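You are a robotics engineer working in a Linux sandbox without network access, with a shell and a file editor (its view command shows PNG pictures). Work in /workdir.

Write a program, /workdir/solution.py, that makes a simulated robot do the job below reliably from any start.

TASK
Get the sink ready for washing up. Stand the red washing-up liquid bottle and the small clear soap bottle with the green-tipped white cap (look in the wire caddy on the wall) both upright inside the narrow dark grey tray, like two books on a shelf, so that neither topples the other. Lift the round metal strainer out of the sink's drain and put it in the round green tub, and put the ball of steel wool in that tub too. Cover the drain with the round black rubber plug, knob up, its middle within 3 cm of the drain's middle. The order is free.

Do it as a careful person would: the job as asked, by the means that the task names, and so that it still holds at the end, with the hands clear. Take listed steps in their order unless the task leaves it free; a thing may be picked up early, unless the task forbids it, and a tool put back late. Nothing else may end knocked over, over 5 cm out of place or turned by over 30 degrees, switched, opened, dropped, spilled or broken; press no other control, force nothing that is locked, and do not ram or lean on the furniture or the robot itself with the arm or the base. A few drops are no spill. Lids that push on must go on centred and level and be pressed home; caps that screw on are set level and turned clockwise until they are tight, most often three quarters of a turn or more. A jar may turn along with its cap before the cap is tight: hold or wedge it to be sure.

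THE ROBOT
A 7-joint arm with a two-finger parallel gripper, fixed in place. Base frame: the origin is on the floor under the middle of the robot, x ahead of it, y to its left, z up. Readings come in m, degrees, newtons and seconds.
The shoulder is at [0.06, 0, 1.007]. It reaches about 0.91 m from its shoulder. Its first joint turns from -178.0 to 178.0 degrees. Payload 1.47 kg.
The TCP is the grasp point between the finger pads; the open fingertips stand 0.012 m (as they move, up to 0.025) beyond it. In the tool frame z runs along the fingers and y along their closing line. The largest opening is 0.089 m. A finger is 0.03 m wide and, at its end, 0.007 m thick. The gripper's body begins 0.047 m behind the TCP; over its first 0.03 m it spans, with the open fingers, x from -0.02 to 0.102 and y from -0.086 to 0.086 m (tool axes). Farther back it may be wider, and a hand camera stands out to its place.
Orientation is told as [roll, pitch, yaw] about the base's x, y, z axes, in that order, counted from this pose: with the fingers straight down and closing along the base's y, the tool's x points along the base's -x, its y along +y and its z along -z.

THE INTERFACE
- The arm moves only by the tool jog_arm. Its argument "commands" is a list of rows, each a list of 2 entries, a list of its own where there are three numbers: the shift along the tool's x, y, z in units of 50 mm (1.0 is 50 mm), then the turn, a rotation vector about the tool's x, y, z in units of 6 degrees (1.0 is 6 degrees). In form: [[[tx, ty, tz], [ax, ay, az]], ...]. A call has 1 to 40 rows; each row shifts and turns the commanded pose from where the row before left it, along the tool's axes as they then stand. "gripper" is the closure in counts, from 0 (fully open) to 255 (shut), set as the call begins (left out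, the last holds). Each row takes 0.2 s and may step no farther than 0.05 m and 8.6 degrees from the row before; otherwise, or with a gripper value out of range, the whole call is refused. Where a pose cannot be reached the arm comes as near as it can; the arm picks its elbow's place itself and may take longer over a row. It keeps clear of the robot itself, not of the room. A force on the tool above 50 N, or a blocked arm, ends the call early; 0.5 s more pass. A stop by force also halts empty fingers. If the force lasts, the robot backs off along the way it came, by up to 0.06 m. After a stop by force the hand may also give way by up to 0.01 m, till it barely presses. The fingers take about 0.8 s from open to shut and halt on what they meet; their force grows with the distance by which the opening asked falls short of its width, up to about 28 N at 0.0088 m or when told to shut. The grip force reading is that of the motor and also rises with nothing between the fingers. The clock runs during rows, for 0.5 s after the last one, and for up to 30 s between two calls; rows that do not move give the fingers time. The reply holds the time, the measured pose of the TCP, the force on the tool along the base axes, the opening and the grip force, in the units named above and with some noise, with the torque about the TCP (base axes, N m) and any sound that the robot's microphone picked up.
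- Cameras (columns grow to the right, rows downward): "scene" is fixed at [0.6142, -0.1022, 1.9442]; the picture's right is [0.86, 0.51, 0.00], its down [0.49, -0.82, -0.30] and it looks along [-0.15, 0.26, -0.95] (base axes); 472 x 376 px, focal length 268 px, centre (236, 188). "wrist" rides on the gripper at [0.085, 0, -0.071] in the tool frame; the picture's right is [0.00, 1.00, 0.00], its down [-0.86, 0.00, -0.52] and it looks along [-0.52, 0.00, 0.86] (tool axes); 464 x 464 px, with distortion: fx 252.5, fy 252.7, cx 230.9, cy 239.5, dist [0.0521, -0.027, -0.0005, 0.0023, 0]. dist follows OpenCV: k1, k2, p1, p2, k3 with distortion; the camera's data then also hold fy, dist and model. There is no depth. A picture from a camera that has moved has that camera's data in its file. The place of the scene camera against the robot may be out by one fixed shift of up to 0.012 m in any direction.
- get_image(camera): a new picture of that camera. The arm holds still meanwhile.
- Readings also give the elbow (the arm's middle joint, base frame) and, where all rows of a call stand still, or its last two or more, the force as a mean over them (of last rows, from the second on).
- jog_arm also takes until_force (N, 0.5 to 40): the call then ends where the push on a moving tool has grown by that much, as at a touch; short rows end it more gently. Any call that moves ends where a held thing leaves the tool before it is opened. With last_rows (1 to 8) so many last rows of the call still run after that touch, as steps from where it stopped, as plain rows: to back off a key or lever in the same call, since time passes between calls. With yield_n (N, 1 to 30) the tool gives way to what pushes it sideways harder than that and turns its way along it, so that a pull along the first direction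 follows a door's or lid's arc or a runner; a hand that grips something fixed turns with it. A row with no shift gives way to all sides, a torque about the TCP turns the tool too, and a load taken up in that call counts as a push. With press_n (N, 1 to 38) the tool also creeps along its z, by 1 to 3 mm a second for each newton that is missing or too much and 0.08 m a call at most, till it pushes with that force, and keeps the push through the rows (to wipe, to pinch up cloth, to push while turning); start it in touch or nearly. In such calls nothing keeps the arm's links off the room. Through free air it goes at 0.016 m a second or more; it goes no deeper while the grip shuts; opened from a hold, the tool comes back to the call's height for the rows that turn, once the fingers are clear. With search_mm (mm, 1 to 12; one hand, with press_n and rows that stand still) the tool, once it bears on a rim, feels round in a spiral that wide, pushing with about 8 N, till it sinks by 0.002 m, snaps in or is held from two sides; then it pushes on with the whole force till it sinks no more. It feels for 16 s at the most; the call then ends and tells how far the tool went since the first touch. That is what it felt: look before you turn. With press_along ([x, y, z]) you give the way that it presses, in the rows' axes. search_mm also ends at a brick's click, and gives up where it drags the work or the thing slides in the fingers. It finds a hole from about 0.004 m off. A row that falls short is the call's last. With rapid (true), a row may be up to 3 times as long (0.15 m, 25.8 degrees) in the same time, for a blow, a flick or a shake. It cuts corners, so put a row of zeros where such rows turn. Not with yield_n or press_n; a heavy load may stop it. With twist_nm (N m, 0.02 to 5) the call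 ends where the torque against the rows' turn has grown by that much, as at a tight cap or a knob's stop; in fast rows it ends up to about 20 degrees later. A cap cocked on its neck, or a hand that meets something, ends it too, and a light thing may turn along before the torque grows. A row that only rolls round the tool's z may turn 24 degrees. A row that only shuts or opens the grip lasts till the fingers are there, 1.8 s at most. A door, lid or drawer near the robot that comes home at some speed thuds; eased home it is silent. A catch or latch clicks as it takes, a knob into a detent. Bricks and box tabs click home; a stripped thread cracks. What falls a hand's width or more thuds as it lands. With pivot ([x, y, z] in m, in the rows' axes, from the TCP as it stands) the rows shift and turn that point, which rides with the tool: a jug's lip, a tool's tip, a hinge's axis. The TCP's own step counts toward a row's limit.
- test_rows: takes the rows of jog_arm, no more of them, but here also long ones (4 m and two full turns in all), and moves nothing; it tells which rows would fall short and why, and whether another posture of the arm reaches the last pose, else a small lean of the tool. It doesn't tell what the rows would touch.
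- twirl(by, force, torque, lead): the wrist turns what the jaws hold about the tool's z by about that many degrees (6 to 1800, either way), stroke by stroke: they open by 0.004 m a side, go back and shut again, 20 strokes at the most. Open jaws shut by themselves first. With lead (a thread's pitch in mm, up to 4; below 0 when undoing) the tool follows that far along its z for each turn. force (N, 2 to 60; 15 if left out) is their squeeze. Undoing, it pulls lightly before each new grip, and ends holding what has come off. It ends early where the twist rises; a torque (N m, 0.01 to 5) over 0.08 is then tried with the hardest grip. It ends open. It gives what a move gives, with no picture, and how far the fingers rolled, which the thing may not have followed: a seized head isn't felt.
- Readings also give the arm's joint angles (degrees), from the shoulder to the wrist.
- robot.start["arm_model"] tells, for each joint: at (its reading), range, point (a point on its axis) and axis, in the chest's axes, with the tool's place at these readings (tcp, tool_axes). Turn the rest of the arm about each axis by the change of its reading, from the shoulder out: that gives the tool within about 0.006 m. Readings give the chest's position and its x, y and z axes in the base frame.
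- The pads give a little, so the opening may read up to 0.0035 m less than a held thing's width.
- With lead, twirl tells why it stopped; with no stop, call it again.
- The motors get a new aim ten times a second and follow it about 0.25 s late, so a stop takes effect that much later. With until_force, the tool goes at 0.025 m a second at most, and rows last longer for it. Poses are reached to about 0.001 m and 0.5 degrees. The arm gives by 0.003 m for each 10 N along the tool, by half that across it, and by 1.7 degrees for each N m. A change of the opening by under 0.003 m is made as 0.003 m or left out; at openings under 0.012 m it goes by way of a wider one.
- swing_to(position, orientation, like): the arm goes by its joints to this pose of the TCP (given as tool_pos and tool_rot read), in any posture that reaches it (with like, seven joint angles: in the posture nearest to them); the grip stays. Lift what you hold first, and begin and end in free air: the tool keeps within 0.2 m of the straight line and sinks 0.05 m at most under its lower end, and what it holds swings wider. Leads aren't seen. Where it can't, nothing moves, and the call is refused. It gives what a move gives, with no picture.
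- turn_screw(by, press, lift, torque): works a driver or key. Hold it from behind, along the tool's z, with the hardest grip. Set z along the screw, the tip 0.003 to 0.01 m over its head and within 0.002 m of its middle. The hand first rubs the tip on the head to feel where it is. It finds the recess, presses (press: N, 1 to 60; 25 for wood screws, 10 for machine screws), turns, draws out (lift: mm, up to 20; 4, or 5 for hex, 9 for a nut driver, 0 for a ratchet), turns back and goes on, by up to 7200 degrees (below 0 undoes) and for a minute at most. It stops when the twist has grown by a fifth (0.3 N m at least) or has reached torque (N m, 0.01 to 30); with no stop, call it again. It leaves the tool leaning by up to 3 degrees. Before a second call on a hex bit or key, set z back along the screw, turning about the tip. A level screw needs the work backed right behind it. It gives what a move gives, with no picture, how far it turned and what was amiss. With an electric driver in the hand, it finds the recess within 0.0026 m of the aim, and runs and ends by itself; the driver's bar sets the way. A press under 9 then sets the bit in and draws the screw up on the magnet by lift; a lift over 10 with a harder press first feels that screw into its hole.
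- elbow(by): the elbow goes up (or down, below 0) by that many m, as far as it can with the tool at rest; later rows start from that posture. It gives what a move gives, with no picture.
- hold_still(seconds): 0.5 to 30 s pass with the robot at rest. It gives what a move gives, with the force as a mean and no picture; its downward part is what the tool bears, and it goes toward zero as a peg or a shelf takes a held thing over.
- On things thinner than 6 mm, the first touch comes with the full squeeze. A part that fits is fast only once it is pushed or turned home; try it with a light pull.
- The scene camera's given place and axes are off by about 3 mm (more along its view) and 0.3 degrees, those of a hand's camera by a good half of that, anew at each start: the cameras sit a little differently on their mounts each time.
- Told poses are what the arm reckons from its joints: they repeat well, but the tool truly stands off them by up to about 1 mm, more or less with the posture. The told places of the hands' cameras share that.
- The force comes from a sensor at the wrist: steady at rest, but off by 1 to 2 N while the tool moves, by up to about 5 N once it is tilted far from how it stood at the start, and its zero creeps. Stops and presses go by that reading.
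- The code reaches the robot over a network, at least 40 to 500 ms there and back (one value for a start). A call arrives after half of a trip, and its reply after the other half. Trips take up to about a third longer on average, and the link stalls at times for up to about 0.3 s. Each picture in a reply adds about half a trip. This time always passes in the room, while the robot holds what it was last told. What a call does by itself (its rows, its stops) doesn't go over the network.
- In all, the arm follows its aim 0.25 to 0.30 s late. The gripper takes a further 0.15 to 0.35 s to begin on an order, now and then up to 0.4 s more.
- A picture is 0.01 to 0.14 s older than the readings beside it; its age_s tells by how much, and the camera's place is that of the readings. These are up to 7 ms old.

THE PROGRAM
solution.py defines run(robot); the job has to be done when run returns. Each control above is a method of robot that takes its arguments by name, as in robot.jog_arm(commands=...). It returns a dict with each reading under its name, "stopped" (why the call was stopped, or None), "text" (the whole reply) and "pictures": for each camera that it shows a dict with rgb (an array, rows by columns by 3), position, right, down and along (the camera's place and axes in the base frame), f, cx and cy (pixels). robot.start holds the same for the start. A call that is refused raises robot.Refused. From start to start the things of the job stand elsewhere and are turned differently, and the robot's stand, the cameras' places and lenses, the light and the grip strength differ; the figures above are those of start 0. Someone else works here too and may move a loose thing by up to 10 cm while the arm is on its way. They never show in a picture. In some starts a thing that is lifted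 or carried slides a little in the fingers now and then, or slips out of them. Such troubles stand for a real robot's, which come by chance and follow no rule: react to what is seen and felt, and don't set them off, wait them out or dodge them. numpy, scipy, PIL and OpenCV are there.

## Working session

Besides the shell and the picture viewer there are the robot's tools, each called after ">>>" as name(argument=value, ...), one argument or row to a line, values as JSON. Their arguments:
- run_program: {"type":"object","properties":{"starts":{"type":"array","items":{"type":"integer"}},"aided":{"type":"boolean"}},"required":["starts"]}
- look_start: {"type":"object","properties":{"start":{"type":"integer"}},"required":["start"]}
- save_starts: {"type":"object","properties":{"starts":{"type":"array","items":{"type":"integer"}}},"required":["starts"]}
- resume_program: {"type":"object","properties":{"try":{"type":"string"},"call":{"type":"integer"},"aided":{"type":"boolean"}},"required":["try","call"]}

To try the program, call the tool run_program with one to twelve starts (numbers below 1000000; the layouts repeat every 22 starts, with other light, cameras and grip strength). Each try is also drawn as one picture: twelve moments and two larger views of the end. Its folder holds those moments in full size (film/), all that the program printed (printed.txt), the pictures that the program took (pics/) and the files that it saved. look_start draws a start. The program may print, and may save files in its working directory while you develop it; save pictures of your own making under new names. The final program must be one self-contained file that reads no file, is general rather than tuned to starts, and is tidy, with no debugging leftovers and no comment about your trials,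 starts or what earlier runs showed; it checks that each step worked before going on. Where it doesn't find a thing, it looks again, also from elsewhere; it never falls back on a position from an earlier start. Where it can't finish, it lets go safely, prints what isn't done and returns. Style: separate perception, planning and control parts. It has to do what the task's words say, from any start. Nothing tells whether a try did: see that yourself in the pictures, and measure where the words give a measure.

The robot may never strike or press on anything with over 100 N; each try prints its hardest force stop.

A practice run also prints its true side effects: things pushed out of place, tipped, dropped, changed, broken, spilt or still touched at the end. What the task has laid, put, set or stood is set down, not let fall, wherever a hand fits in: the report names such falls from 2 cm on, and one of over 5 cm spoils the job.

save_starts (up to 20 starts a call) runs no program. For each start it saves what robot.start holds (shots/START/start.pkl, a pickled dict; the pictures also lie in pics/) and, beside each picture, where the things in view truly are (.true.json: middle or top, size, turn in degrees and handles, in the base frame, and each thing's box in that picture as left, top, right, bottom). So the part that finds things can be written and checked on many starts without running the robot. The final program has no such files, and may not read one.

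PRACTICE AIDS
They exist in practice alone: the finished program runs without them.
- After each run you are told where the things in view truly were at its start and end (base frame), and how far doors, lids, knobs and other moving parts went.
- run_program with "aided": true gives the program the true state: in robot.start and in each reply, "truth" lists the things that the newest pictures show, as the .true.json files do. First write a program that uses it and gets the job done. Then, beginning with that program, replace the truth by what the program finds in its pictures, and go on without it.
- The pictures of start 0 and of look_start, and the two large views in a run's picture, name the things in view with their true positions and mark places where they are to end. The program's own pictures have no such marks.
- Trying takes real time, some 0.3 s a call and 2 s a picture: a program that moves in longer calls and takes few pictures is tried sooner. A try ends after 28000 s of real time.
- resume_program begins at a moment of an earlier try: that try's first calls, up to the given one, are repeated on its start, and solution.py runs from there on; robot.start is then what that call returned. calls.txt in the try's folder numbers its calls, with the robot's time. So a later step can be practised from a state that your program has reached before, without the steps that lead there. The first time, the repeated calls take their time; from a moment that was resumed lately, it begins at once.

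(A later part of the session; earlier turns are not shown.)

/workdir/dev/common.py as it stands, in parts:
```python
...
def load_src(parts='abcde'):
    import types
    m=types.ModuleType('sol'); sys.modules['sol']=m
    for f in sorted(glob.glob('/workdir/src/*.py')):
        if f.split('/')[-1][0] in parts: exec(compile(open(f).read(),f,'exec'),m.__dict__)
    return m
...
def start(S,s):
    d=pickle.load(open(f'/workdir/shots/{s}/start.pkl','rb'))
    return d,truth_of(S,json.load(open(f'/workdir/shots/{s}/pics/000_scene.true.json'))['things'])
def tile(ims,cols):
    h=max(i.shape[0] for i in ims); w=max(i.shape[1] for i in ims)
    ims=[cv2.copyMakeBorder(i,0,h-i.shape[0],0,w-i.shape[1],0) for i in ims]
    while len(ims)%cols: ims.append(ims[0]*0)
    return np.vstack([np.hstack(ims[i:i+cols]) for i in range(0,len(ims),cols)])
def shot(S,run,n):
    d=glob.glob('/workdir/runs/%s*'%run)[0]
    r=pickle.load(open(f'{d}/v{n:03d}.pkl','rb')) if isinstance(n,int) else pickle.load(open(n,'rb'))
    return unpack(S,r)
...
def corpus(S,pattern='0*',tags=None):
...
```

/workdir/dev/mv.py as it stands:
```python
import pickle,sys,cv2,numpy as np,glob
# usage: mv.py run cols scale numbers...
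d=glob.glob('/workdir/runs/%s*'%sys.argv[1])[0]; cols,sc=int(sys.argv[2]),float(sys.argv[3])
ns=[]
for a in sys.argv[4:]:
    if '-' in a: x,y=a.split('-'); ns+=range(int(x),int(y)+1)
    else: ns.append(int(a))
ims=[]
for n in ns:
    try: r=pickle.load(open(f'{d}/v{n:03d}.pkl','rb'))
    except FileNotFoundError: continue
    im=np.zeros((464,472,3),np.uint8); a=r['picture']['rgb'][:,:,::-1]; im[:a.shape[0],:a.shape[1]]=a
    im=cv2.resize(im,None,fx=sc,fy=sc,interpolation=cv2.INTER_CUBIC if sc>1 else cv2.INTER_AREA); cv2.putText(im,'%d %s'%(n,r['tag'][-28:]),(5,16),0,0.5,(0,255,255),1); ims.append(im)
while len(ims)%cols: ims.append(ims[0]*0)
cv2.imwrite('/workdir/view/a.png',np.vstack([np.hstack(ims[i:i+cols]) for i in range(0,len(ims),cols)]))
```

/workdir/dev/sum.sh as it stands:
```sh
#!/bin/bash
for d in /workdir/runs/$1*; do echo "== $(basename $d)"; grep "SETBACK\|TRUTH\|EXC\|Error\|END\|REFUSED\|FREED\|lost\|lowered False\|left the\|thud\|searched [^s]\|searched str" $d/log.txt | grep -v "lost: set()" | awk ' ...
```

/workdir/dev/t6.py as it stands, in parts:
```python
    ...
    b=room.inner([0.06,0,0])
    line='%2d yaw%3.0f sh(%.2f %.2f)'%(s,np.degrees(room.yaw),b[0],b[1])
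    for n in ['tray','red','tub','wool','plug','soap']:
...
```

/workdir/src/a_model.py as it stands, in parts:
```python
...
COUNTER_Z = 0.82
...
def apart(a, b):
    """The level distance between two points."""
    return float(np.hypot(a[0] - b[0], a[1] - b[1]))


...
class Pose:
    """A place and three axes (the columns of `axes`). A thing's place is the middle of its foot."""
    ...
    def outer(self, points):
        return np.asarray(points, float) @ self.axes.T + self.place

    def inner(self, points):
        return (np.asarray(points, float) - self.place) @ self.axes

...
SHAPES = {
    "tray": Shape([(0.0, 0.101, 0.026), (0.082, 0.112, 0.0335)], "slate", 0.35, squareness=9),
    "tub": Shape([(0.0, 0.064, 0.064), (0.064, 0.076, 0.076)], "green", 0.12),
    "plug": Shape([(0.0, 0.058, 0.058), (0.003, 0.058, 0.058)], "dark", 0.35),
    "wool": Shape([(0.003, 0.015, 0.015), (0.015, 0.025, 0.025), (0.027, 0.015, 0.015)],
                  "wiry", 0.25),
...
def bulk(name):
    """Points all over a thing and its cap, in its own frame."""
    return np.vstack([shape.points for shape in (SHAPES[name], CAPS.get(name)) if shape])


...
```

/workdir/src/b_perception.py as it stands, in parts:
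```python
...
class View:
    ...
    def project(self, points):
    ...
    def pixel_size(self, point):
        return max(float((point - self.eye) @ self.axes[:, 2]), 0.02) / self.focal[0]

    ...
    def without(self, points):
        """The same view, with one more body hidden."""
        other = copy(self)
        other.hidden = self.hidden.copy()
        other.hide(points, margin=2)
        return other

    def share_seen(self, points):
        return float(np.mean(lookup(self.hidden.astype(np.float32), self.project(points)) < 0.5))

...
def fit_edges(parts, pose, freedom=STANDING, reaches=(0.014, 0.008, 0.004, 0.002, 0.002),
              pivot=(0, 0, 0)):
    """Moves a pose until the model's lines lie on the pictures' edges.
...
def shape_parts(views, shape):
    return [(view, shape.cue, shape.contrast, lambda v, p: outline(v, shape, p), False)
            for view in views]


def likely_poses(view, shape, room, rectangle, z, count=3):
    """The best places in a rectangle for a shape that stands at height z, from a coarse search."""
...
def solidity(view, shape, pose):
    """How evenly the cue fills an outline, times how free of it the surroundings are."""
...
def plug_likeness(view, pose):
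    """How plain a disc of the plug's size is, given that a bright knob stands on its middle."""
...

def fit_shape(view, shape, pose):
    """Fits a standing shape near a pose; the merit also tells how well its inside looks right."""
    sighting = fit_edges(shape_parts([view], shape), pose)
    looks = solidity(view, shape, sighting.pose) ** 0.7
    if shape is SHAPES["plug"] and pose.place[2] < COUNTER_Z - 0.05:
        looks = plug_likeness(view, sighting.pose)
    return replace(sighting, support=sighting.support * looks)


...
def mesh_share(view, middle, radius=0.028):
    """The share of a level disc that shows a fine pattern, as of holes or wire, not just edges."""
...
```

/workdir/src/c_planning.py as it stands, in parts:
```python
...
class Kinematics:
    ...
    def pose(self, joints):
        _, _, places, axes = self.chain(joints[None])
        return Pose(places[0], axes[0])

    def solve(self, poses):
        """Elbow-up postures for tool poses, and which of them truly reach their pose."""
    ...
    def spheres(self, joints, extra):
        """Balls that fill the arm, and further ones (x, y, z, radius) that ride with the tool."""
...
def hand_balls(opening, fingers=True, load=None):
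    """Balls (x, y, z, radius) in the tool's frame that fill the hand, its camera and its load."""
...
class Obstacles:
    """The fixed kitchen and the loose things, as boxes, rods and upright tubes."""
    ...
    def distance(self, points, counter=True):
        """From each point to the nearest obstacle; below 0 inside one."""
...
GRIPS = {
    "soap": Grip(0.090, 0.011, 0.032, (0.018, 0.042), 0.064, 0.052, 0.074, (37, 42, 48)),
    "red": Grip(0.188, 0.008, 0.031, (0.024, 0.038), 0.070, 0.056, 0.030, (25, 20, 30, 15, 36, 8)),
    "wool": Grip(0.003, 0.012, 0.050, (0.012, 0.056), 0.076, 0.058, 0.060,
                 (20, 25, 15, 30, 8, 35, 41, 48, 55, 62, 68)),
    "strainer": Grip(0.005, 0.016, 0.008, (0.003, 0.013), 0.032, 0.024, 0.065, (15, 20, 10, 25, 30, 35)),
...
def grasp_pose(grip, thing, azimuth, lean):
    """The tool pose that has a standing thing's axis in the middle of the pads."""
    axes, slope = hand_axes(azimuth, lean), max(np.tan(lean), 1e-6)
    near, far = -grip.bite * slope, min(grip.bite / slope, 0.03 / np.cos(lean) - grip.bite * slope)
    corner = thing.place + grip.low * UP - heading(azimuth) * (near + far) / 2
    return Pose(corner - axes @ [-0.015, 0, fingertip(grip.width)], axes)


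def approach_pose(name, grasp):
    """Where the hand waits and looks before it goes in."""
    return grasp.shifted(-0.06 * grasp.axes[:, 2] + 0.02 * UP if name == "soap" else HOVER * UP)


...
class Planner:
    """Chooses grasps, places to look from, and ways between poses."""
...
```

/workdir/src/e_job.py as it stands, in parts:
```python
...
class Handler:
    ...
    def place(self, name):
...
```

>>> run_program(
  starts=[6,15,17,5],
  aided=true,
)

```text
start 6: the program ran to its end; ended at 261 s after 150 calls; force stops 0; side effects: none; picture: runs/009_start6/film.png
truly, at the start (base frame, m): washing-up liquid bottle middle [0.298, -0.538, 0.921], turned 20.0 degrees; door tray top [0.531, -0.489, 0.824], turned 91.0 degrees; dish soap bottle middle [0.745, 0.05, 0.995], turned -90.0 degrees; drain strainer middle [0.547, -0.003, 0.629], turned -90.0 degrees; small plastic tub middle [0.355, -0.754, 0.852], turned 111.0 degrees; steel scourer middle [0.5, -0.66, 0.835], turned -90.0 degrees; sink plug middle [0.365, -0.388, 0.835], turned 166.0 degrees; plug hole top [0.547, -0.003, 0.654], turned -90.0 degrees; rubber band middle [0.666, -0.17, 1.026]; mixer lever middle [0.7, -0.14, 1.071], turned to -0.0 degrees (shut 0.0, open 24.0); rubber band middle [0.669, -0.167, 1.025]; rubber band middle [0.674, -0.163, 1.025]; rubber band middle [0.677, -0.16, 1.025]; rubber band middle [0.68, -0.157, 1.025]; rubber band middle [0.683, -0.155, 1.024]; hot-cold swing of the mixer lever middle [0.71, -0.131, 1.051], turned to 41.0 degrees (shut 41.0, open -41.0)
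truly, at the end (base frame, m): washing-up liquid bottle middle [0.536, -0.536, 0.925], turned 93.0 degrees; door tray top [0.531, -0.489, 0.824], turned 91.0 degrees; dish soap bottle middle [0.531, -0.441, 0.875], turned -87.0 degrees; drain strainer middle [0.35, -0.744, 0.856], turned -119.0 degrees; small plastic tub middle [0.357, -0.761, 0.852], turned 112.0 degrees; steel scourer middle [0.373, -0.795, 0.839], turned -141.0 degrees; sink plug middle [0.55, -0.002, 0.669], turned -142.0 degrees; plug hole top [0.547, -0.003, 0.654], turned -90.0 degrees; cap of the red washing-up liquid bottle middle [0.536, -0.536, 1.022], turned 93.0 degrees; soap bottle cap middle [0.531, -0.441, 0.932], turned -87.0 degrees; storage tray middle [0.531, -0.489, 0.861], turned 91.0 degrees; wire utensil holder middle [0.672, -0.472, 0.935], turned -90.0 degrees; swivel spout middle [0.626, -0.207, 0.958], turned to 41.0 degrees (shut 41.0, open 0.0); microfibre towel middle [0.73, -0.277, 1.189], its own corners [[0.743, -0.221, 1.033], [0.744, -0.33, 1.072], [0.718, -0.318, 1.079], [0.717, -0.247, 1.063]], 6% lying open; rubber band middle [0.674, -0.163, 1.025]; rubber band middle [0.68, -0.157, 1.025]
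truly, parts that move: mixer lever turns from 0 (shut) to 24 (open) degrees: -0 at the start, -0 to -0 on the way, -0 at the end; hot-cold swing of the mixer lever turns from 41 (shut) to -41 (open) degrees: 41 at the start, 41 to 41 on the way, 41 at the end; swivel spout turns from 41 (shut) to 0 (open) degrees: 41 at the start, 41 to 41 on the way, 41 at the end; filter tap knob turns from 0 (shut) to 90 (open) degrees: -0 at the start, -0 to -0 on the way, -0 at the end; top drawer of the right unit slides from 0 (shut) to 455 (open) mm: 0 at the start, 0 to 0 on the way, 0 at the end

start 15: the program ran to its end; ended at 290 s after 146 calls; force stops 0; side effects: none; picture: runs/009_start15/film.png
truly, at the start (base frame, m): washing-up liquid bottle middle [0.365, -0.519, 0.921], turned 79.0 degrees; door tray top [0.608, -0.4, 0.824], turned -65.0 degrees; dish soap bottle middle [0.852, 0.113, 0.995], turned 20.0 degrees; drain strainer middle [0.647, 0.047, 0.629], turned -90.0 degrees; small plastic tub middle [0.451, -0.701, 0.852], turned -62.0 degrees; steel scourer middle [0.6, -0.61, 0.835], turned -90.0 degrees; sink plug middle [0.406, -0.327, 0.836], turned 12.0 degrees; plug hole top [0.647, 0.047, 0.654], turned -90.0 degrees
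truly, at the end (base frame, m): washing-up liquid bottle middle [0.59, -0.359, 0.925], turned 112.0 degrees; door tray top [0.608, -0.4, 0.824], turned -65.0 degrees; dish soap bottle middle [0.631, -0.447, 0.875], turned -69.0 degrees; drain strainer middle [0.449, -0.698, 0.851], turned 160.0 degrees; small plastic tub middle [0.451, -0.701, 0.852], turned -61.0 degrees; steel scourer middle [0.469, -0.735, 0.839], turned -82.0 degrees; sink plug middle [0.648, 0.049, 0.669], turned 61.0 degrees; plug hole top [0.647, 0.047, 0.654], turned -90.0 degrees; cap of the red washing-up liquid bottle middle [0.59, -0.359, 1.022], turned 112.0 degrees; soap bottle cap middle [0.631, -0.447, 0.932], turned -69.0 degrees; storage tray middle [0.608, -0.4, 0.861], turned -65.0 degrees; swivel spout middle [0.726, -0.157, 0.958], turned to 41.0 degrees (shut 41.0, open 0.0); wire utensil holder middle [0.772, -0.422, 0.935], turned -90.0 degrees; microfibre towel middle [0.83, -0.227, 1.189], its own corners [[0.843, -0.171, 1.033], [0.844, -0.28, 1.072], [0.818, -0.268, 1.079], [0.817, -0.197, 1.063]], 6% lying open; mixer lever middle [0.8, -0.09, 1.071], turned to -0.0 degrees (shut 0.0, open 24.0); cutting board middle [0.878, -0.45, 0.949], turned -90.0 degrees
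truly, parts that move: swivel spout turns from 41 (shut) to 0 (open) degrees: 41 at the start, 41 to 41 on the way, 41 at the end; filter tap knob turns from 0 (shut) to 90 (open) degrees: -0 at the start, -0 to -0 on the way, -0 at the end; mixer lever turns from 0 (shut) to 24 (open) degrees: -0 at the start, -0 to -0 on the way, -0 at the end; hot-cold swing of the mixer lever turns from 41 (shut) to -41 (open) degrees: 41 at the start, 41 to 41 on the way, 41 at the end; top drawer of the right unit slides from 0 (shut) to 455 (open) mm: 0 at the start, 0 to 0 on the way, 0 at the end

start 17: the program ran to its end; ended at 295 s after 161 calls; force stops 0; side effects: none; picture: runs/009_start17/film.png
truly, at the start (base frame, m): washing-up liquid bottle middle [0.383, -0.544, 0.921], turned 5.0 degrees; door tray top [0.52, -0.43, 0.824], turned -90.0 degrees; dish soap bottle middle [0.795, 0.1, 0.995], turned -90.0 degrees; drain strainer middle [0.597, 0.047, 0.629], turned -90.0 degrees; small plastic tub middle [0.337, -0.704, 0.852], turned -99.0 degrees; steel scourer middle [0.55, -0.61, 0.835], turned -90.0 degrees; sink plug middle [0.392, -0.391, 0.835], turned 172.0 degrees; plug hole top [0.597, 0.047, 0.654], turned -90.0 degrees
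truly, at the end (base frame, m): washing-up liquid bottle middle [0.527, -0.381, 0.925], turned 93.0 degrees; door tray top [0.521, -0.43, 0.824], turned -90.0 degrees; dish soap bottle middle [0.521, -0.477, 0.875], turned 87.0 degrees; drain strainer middle [0.337, -0.703, 0.837], turned -163.0 degrees; small plastic tub middle [0.337, -0.704, 0.852], turned -99.0 degrees; steel scourer middle [0.463, -0.58, 0.835], turned -91.0 degrees; sink plug middle [0.599, 0.047, 0.669], turned -135.0 degrees; plug hole top [0.597, 0.047, 0.654], turned -90.0 degrees; cap of the red washing-up liquid bottle middle [0.526, -0.381, 1.022], turned 93.0 degrees; soap bottle cap middle [0.521, -0.477, 0.932], turned 87.0 degrees; storage tray middle [0.521, -0.43, 0.861], turned -90.0 degrees; swivel spout middle [0.676, -0.157, 0.958], turned to 41.0 degrees (shut 41.0, open 0.0); wire utensil holder middle [0.722, -0.422, 0.935], turned -90.0 degrees; microfibre towel middle [0.78, -0.227, 1.189], its own corners [[0.793, -0.171, 1.033], [0.794, -0.28, 1.072], [0.768, -0.268, 1.079], [0.767, -0.197, 1.063]], 6% lying open; rubber band middle [0.716, -0.12, 1.026]; mixer lever middle [0.75, -0.09, 1.071], turned to -0.0 degrees (shut 0.0, open 24.0)
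truly, parts that move: swivel spout turns from 41 (shut) to 0 (open) degrees: 41 at the start, 41 to 41 on the way, 41 at the end; mixer lever turns from 0 (shut) to 24 (open) degrees: -0 at the start, -0 to -0 on the way, -0 at the end; hot-cold swing of the mixer lever turns from 41 (shut) to -41 (open) degrees: 41 at the start, 41 to 41 on the way, 41 at the end; top drawer of the right unit slides from 0 (shut) to 455 (open) mm: 0 at the start, 0 to 0 on the way, 0 at the end
Not done: put the steel wool in the tub (the wool can't be reached).

start 5: the program ran to its end; ended at 276 s after 157 calls; force stops 0; side effects: none; picture: runs/009_start5/film.png
truly, at the start (base frame, m): washing-up liquid bottle middle [0.289, -0.475, 0.921], turned 166.0 degrees; door tray top [0.502, -0.432, 0.824], turned -85.0 degrees; dish soap bottle middle [0.745, 0.15, 0.995], turned -90.0 degrees; drain strainer middle [0.547, 0.097, 0.629], turned -90.0 degrees; small plastic tub middle [0.292, -0.621, 0.852], turned -113.0 degrees; steel scourer middle [0.454, -0.687, 0.835], turned 25.0 degrees; sink plug middle [0.334, -0.341, 0.835], turned -81.0 degrees; plug hole top [0.547, 0.097, 0.654], turned -90.0 degrees; rubber band end middle [0.629, -0.134, 0.985]; microfibre towel middle [0.73, -0.177, 1.189], its own corners [[0.743, -0.121, 1.033], [0.744, -0.23, 1.072], [0.718, -0.218, 1.079], [0.717, -0.147, 1.063]], 6% lying open; swivel spout middle [0.626, -0.107, 0.958], turned to 41.0 degrees (shut 41.0, open 0.0); cap of the red washing-up liquid bottle middle [0.289, -0.475, 1.018], turned 166.0 degrees; mixer lever middle [0.7, -0.04, 1.071], turned to -0.0 degrees (shut 0.0, open 24.0); wire utensil holder middle [0.672, -0.372, 0.935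], turned -90.0 degrees; storage tray middle [0.502, -0.432, 0.861], turned -85.0 degrees; cutting board middle [0.778, -0.4, 0.949], turned -90.0 degrees
truly, at the end (base frame, m): washing-up liquid bottle middle [0.502, -0.479, 0.925], turned -85.0 degrees; door tray top [0.502, -0.432, 0.824], turned -85.0 degrees; dish soap bottle middle [0.495, -0.382, 0.875], turned -87.0 degrees; drain strainer middle [0.279, -0.619, 0.851], turned -131.0 degrees; small plastic tub middle [0.292, -0.621, 0.852], turned -113.0 degrees; steel scourer middle [0.306, -0.654, 0.839], turned -39.0 degrees; sink plug middle [0.549, 0.097, 0.669], turned -20.0 degrees; plug hole top [0.547, 0.097, 0.654], turned -90.0 degrees; cap of the red washing-up liquid bottle middle [0.502, -0.479, 1.022], turned -85.0 degrees; soap bottle cap middle [0.495, -0.382, 0.932], turned -87.0 degrees; storage tray middle [0.502, -0.432, 0.861], turned -85.0 degrees; wire utensil holder middle [0.672, -0.372, 0.935], turned -90.0 degrees; swivel spout middle [0.626, -0.107, 0.958], turned to 41.0 degrees (shut 41.0, open 0.0); microfibre towel middle [0.73, -0.177, 1.189], its own corners [[0.743, -0.121, 1.033], [0.744, -0.23, 1.072], [0.718, -0.218, 1.079], [0.717, -0.147, 1.063]], 6% lying open; cutting board middle [0.778, -0.4, 0.949], turned -90.0 degrees; mixer lever middle [0.7, -0.04, 1.071], turned to -0.0 degrees (shut 0.0, open 24.0)
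truly, parts that move: swivel spout turns from 41 (shut) to 0 (open) degrees: 41 at the start, 41 to 41 on the way, 41 at the end; mixer lever turns from 0 (shut) to 24 (open) degrees: -0 at the start, -0 to -0 on the way, -0 at the end; filter tap knob turns from 0 (shut) to 90 (open) degrees: -0 at the start, -0 to -0 on the way, -0 at the end; hot-cold swing of the mixer lever turns from 41 (shut) to -41 (open) degrees: 41 at the start, 41 to 41 on the way, 41 at the end; top drawer of the right unit slides from 0 (shut) to 455 (open) mm: 0 at the start, 0 to 0 on the way, 0 at the end
```

```bash
cd /workdir && dev/sum.sh 009; grep -v "find \|TOUCH\|jog_arm.*  $\|pic " runs/009_start17/log.txt | cut -c1-130 | head -32
```

```text
== 009_start15
 289.4 END cpu 15 undone [] {'soap': 1, 'red': 1, 'wool': 1, 'strainer': 1, 'plug': 1}
== 009_start17
  39.5    TRUTH wool [0.55, -0.61, 0.835] -> [0.463, -0.58, 0.835] yaw -90.0 -91.0 tilt 0
  41.0 SETBACK in close_in the wool can't be reached
  41.0 FREED
 167.8 SETBACK in close_in the wool can't be reached
 167.8 FREED
 175.8 SETBACK in close_in the wool can't be reached
 175.8 FREED
 180.2 SETBACK in close_in the wool can't be reached
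 180.2 FREED
 184.5 SETBACK in close_in the wool can't be reached
 184.5 FREED
 188.8 SETBACK in close_in the wool can't be reached
 188.8 FREED
 294.8 END cpu 26 undone ['wool'] {'wool': 6, 'soap': 1, 'red': 1, 'strainer': 1, 'plug': 1}
== 009_start5
 136.5    TRUTH wool [0.454, -0.687, 0.835] -> [0.426, -0.605, 0.835] yaw 25.0 27.0 tilt 0
 141.7 searched wool
 276.0 END cpu 17 undone [] {'soap': 1, 'red': 1, 'wool': 1, 'strainer': 1, 'plug': 1}
== 009_start6
 206.9    TRUTH tub [0.355, -0.754, 0.852] -> [0.357, -0.761, 0.852] yaw 111.0 112.0 tilt 0
 206.9    TRUTH wool [0.37, -0.786, 0.839] -> [0.373, -0.795, 0.839] yaw -142.0 -141.0 tilt 0
 261.1 END cpu 15 undone [] {'soap': 1, 'red': 1, 'wool': 1, 'strainer': 1, 'plug': 1}
   5.5 room err -0.6 1.0 0.0 yaw 0.3
  16.9 soap err 0.6 0.6 -0.5 yaw 2.0
  16.9 searched soap
  23.6 order wool soap red strainer plug 1 cpu 4.7
  39.5    TRUTH wool [0.55, -0.61, 0.835] -> [0.463, -0.58, 0.835] yaw -90.0 -91.0 tilt 0
  41.0 SETBACK in close_in the wool can't be reached
  41.0 SETBACK in pick the wool can't be reached
  41.0 FREED
  46.8 order soap red wool strainer plug -1 cpu 4.3
  64.1 grasp soap az 58 lean 48 err -0.0 -0.5 -0.5 yaw 2.0
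  77.4 picked soap cpu 0.3
  87.3 lined soap az -125 lean 48 held err 0.2 0.9 -0.5 yaw 1.8 tilt 0.2
 100.0 lowered True -0.5 mm
 102.5    REST soap [0.521, -0.477, 0.875] tilt 0
 104.8 placed soap cpu 0.6
 110.8 order red wool strainer plug 1 cpu 1.3
 124.0 grasp red az -99 lean 25 err 0.7 3.2 0.5 yaw 2.1
 133.4 picked red cpu 0.7
 138.0 lined red az -12 lean 27 held err -5.3 -1.1 2.7 yaw -2.9 truetilt 3 tilt 0.7
 150.9 lowered True 3.8 mm
 153.5    REST red [0.526, -0.381, 0.925] tilt 0
 155.8 placed red cpu 0.6
 160.5 order wool strainer plug 1 cpu 0.0
 167.8 SETBACK in close_in the wool can't be reached
 167.8 SETBACK in pick the wool can't be reached
 167.8 FREED
 175.8 order wool strainer plug 1 cpu 0.0
 175.8 SETBACK in close_in the wool can't be reached
 175.8 SETBACK in pick the wool can't be reached
 175.8 FREED
 180.2 order wool strainer plug 1 cpu 0.0
 180.2 SETBACK in close_in the wool can't be reached
```

```bash
cd /workdir/dev && cat > dbg1.py <<'E'
from common import *
S=load_src('abc')
d,T=start(S,17); P=S.Planner(d,None)
fs=sorted(glob.glob('/workdir/runs/009_start17/v*.pkl')); r=shot(S,'009_start17',fs[-3]); room=r['room']; th=r['things']
print({k:room.inner(p.place).round(3) for k,p in th.items()}); print(room.inner(r['T']['wool'].place) if 'wool' in r['T'] else '')
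th.pop('strainer'); ob=S.Obstacles(room,th).without('wool'); g=S.GRIPS['wool']
names=['elb','elb','fa','fa','fa','w1','w1','wr','wr','wr','wr','fl','fl','fl','fl','fl','cam','cam2','b','link','b','link']
for l in (8,20,30,41,55,62,68):
    line='l%2d'%l
    for a in range(-110,31,15):
        p=S.grasp_pose(g,th['wool'],room.yaw+a*S.DEG,l*S.DEG); J,ok=P.arm.solve([p,S.approach_pose('wool',p)])
        c,rr=P.arm.spheres(J,S.hand_balls(0.076,False)); gap=(ob.distance(c)-rr).min(0)
        line+=' %4d:%s'%(a,'%3.0f %-4s'%(1000*gap.min(),names[gap.argmin()]) if ok.all() else ' --     ')
    print(line)
E
python3 dbg1.py; python3 mv.py 009_start17 3 0.9 7 8 9
```

```text
{'tray': array([-0.082, -0.476,  0.82 ]), 'tub': array([-0.263, -0.749,  0.82 ]), 'wool': array([-0.042, -0.561,  0.82 ]), 'soap': array([-0.081, -0.523,  0.824]), 'red': array([-0.073, -0.428,  0.824]), 'strainer': array([-0.26 , -0.75 ,  0.825]), 'plug': array([ 0.   , -0.001,  0.654])}
[-0.1363 -0.6274  0.82  ]
l 8 -110:-19 link  -95:-16 link  -80:-19 fl    -65:-22 fl    -50:-23 fl    -35:-23 fl    -20:-21 fl     -5:-18 fl     10:-16 link   25: --     
l20 -110:-23 link  -95:-22 wr    -80:-29 fl    -65:-39 fl    -50:-45 fl    -35:-44 fl    -20:-37 fl     -5:-28 fl     10:-20 b      25:-23 link
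l30 -110:-22 wr    -95:-22 fl    -80:-32 b     -65:-42 fl    -50:-53 fl    -35:-51 fl    -20:-39 fl     -5:-30 b      10:-20 link   25:-20 link
l41 -110:-27 link  -95:-27 fl    -80:-53 fl    -65:-47 fl    -50:-41 fl    -35:-40 fl    -20:-42 b      -5:-28 b      10:-27 link   25:-26 link
l55 -110:-39 link  -95:-32 link  -80:-62 fl    -65:-51 fl    -50:-39 b     -35:-39 b     -20:-39 b      -5:-39 link   10:-34 b      25:-35 b   
l62 -110:-47 link  -95:-33 link  -80:-62 fl    -65:-49 fl    -50:-49 fl    -35:-48 b     -20:-43 link   -5:-42 link   10:-31 b      25:-31 b   
l68 -110:-51 link  -95:-33 link  -80:-63 fl    -65:-60 fl    -50:-51 fl    -35:-54 b     -20:-44 link   -5:-42 link   10:-29 b      25:-30 b   
```

View /workdir/view/a.png

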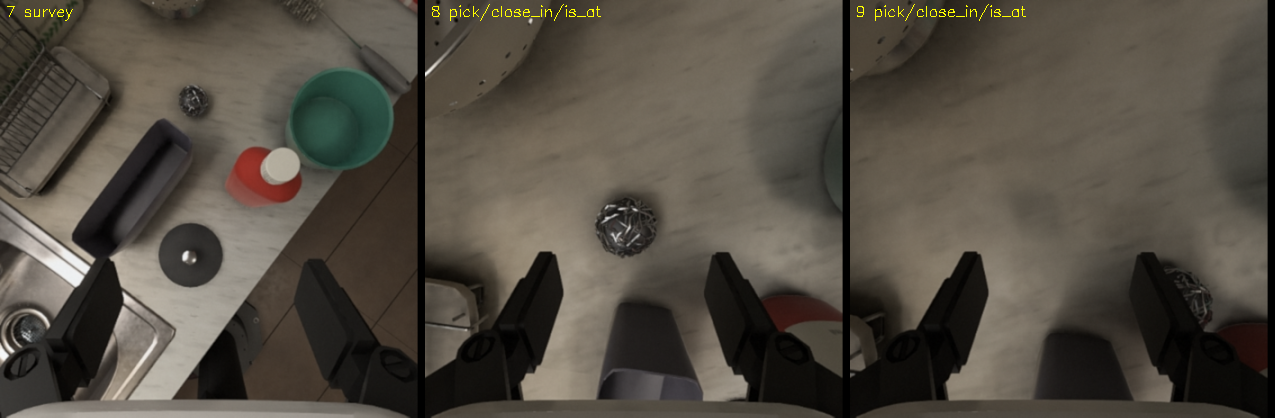

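```bash
cd /workdir/dev && cat > e6.py <<'E'
from common import *
import collections
S=load_src('abc')
res=collections.defaultdict(list); sh=S.SHAPES['wool']
for i,r in enumerate(corpus(S,sys.argv[1],['survey','is_at','hover','search'])):
    T=r['T']; v=r['view']; room=r['room']
    if r['load'] or room.inner(v.eye)[1]>-0.25: continue
    for o in S.CAPS:
        if o in T: v=v.without(T[o].outer(S.bulk(o)))
    for g in S.likely_poses(v,sh,room,S.WORKTOP,0.82,5):
        s=S.fit_shape(v,sh,g); true='wool' in T and S.apart(s.pose.place,T['wool'].place)<0.015
        if true and (T['wool'].place[2]>0.822 or v.share_seen(T['wool'].outer(sh.points))<0.7): continue
        if not true and 'tub' in T and S.apart(s.pose.place,T['tub'].place)<0.08: continue
        m=S.mesh_share(v,s.pose.place+0.024*S.UP,0.016)
        res[bool(true),'far' if np.linalg.norm(v.eye-s.pose.place)>0.33 else 'near'].append((s.merit,m,s.merit*min(1,m/0.6),r['id']))
for k,a in sorted(res.items()):
    b=np.array([x[:3] for x in a]); q=[0,5,50] if k[0] else [50,99,100]
    print(k,len(a),'merit',np.percentile(b[:,0],q).round(2),'mesh',np.percentile(b[:,1],q).round(2),'prod',np.percentile(b[:,2],q).round(2),[x[3] for x in sorted(a,key=lambda x:x[2]*(1 if k[0] else -1))[:3]])
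E
python3 e6.py '00[89]*'
```

```text
(False, 'far') 380 merit [0.31 0.68 0.72] mesh [0.32 0.99 1.  ] prod [0.15 0.59 0.68] ['008_10:019', '009_15:019', '008_15:006']
(False, 'near') 175 merit [0.12 0.5  0.58] mesh [0.12 1.   1.  ] prod [0.01 0.36 0.43] ['008_0:025', '008_3:027', '008_3:017']
(True, 'far') 70 merit [0.38 0.58 0.72] mesh [0.84 0.9  0.97] prod [0.38 0.58 0.72] ['009_17:018', '008_6:003', '008_10:012']
(True, 'near') 21 merit [0.4  0.48 0.71] mesh [0.93 0.93 0.97] prod [0.4  0.48 0.71] ['009_5:024', '009_6:022', '008_2:017']
```

```bash
cd /workdir/dev && cat > e7.py <<'E'
from common import *
import collections
S=load_src('abc')
sh=S.SHAPES['wool']; F=[];Tr=[]
for i,r in enumerate(corpus(S,sys.argv[1],['survey','is_at','hover','search'])):
    T=r['T']; v=r['view']; room=r['room']
    if r['load'] or room.inner(v.eye)[1]>-0.25: continue
    for o in S.CAPS:
        if o in T: v=v.without(T[o].outer(S.bulk(o)))
    for g in S.likely_poses(v,sh,room,S.WORKTOP,0.82,5):
        s=S.fit_shape(v,sh,g); true='wool' in T and S.apart(s.pose.place,T['wool'].place)<0.015
        if true and (T['wool'].place[2]>0.822 or v.share_seen(T['wool'].outer(sh.points))<0.7): continue
        if not true and 'tub' in T and S.apart(s.pose.place,T['tub'].place)<0.08: continue
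        m=S.mesh_share(v,s.pose.place+0.024*S.UP,0.016); sc=s.merit*min(1,m/0.8)
        if true or sc>0.25:
            c=v.project(s.pose.place+[0,0,.015]); h=int(0.06/v.pixel_size(s.pose.place))
            im=cv2.resize(cv2.getRectSubPix(np.clip(v.rgb[:,:,::-1]*1.3,0,255).astype(np.uint8),(2*h,2*h),tuple(map(float,c))),(150,150),interpolation=cv2.INTER_CUBIC)
            q=room.inner(s.pose.place)
            cv2.putText(im,'%.2f %s'%(sc,r['id']),(2,12),0,0.4,(0,255,255),1); cv2.putText(im,'%.2f %.2f'%tuple(q[:2]),(2,144),0,0.4,(0,255,255),1)
            (Tr if true else F).append((sc,im))
F.sort(key=lambda x:-x[0]); Tr.sort(key=lambda x:x[0]); print(len(F))
F=F[:10]+F[10::max(1,len(F)//22)][:20]
cv2.imwrite('/workdir/view/a.png',np.vstack([tile([x[1] for x in F],10),tile([x[1] for x in Tr[:10]],10)]))
E
python3 e7.py '00[89]*'
```

```text
82
```

View /workdir/view/a.png

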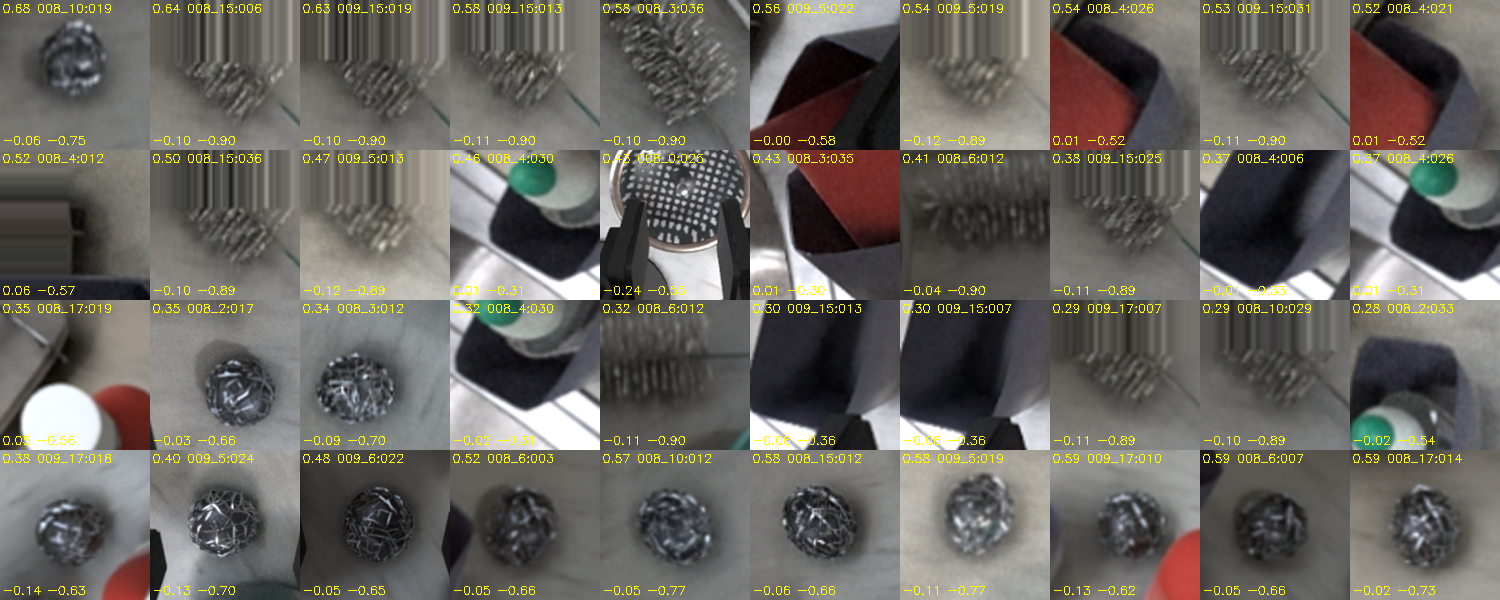

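```bash
cd /workdir && python3 - <<'E'
p='src/b_perception.py'; s=open(p).read()
s=s.replace('''def fit_shape(view, shape, pose):
    """Fits a standing shape near a pose; the merit also tells how well its inside looks right."""
    sighting = fit_edges(shape_parts([view], shape), pose)
    looks = solidity(view, shape, sighting.pose) ** 0.7
    if shape is SHAPES["plug"] and pose.place[2] < COUNTER_Z - 0.05:
        looks = plug_likeness(view, sighting.pose)
    return replace(sighting, support=sighting.support * looks)
''','''def wool_likeness(view, pose):
    """How much a spot looks like a dark ball full of glints, in calm surroundings."""
    ticks = np.arange(-0.05, 0.05, 0.001)
    radius = np.hypot(*np.meshgrid(ticks, ticks))
    plan = np.exp(view.plan("grey", Pose(pose.place), (-0.05, 0.05) * 2, pose.place[2] + 0.018, 0.001))
    seen = np.isfinite(plan)
    ball, ring = seen & (radius < 0.019), seen & (radius > 0.034) & (radius < 0.046)
    if min(ball.sum(), ring.sum()) < 700:
        return 0.0
    light = np.median(plan[ring])
    plan = np.nan_to_num(plan / light)
    glints = plan - cv2.morphologyEx(plan, cv2.MORPH_OPEN, np.ones((9, 9), np.uint8)) > 0.13
    near_glint = cv2.dilate(glints.astype(np.uint8), np.ones((7, 7), np.uint8))
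    darker = np.clip((0.95 - np.percentile(plan[ball], 25)) / 0.2, 0, 1)
    return float(near_glint[ball].mean() ** 2 * darker * (1 - near_glint[ring].mean()) ** 0.5)


def fit_shape(view, shape, pose):
    """Fits a standing shape near a pose; the merit also tells how well its inside looks right."""
    sighting = fit_edges(shape_parts([view], shape), pose)
    if shape is SHAPES["wool"]:
        return replace(sighting, support=min(sighting.support / 0.55, 1) * wool_likeness(view, sighting.pose))
    if shape is SHAPES["plug"] and pose.place[2] < COUNTER_Z - 0.05:
        return replace(sighting, support=sighting.support * plug_likeness(view, sighting.pose))
    return replace(sighting, support=sighting.support * solidity(view, shape, sighting.pose) ** 0.7)
''')
open(p,'w').write(s)
E
cd dev; sed -i 's/m=S.mesh_share.*/sc=s.merit/; s/sc>0.25/sc>0.2/' e7.py; python3 e7.py '00[89]*'
```

```text
67
```

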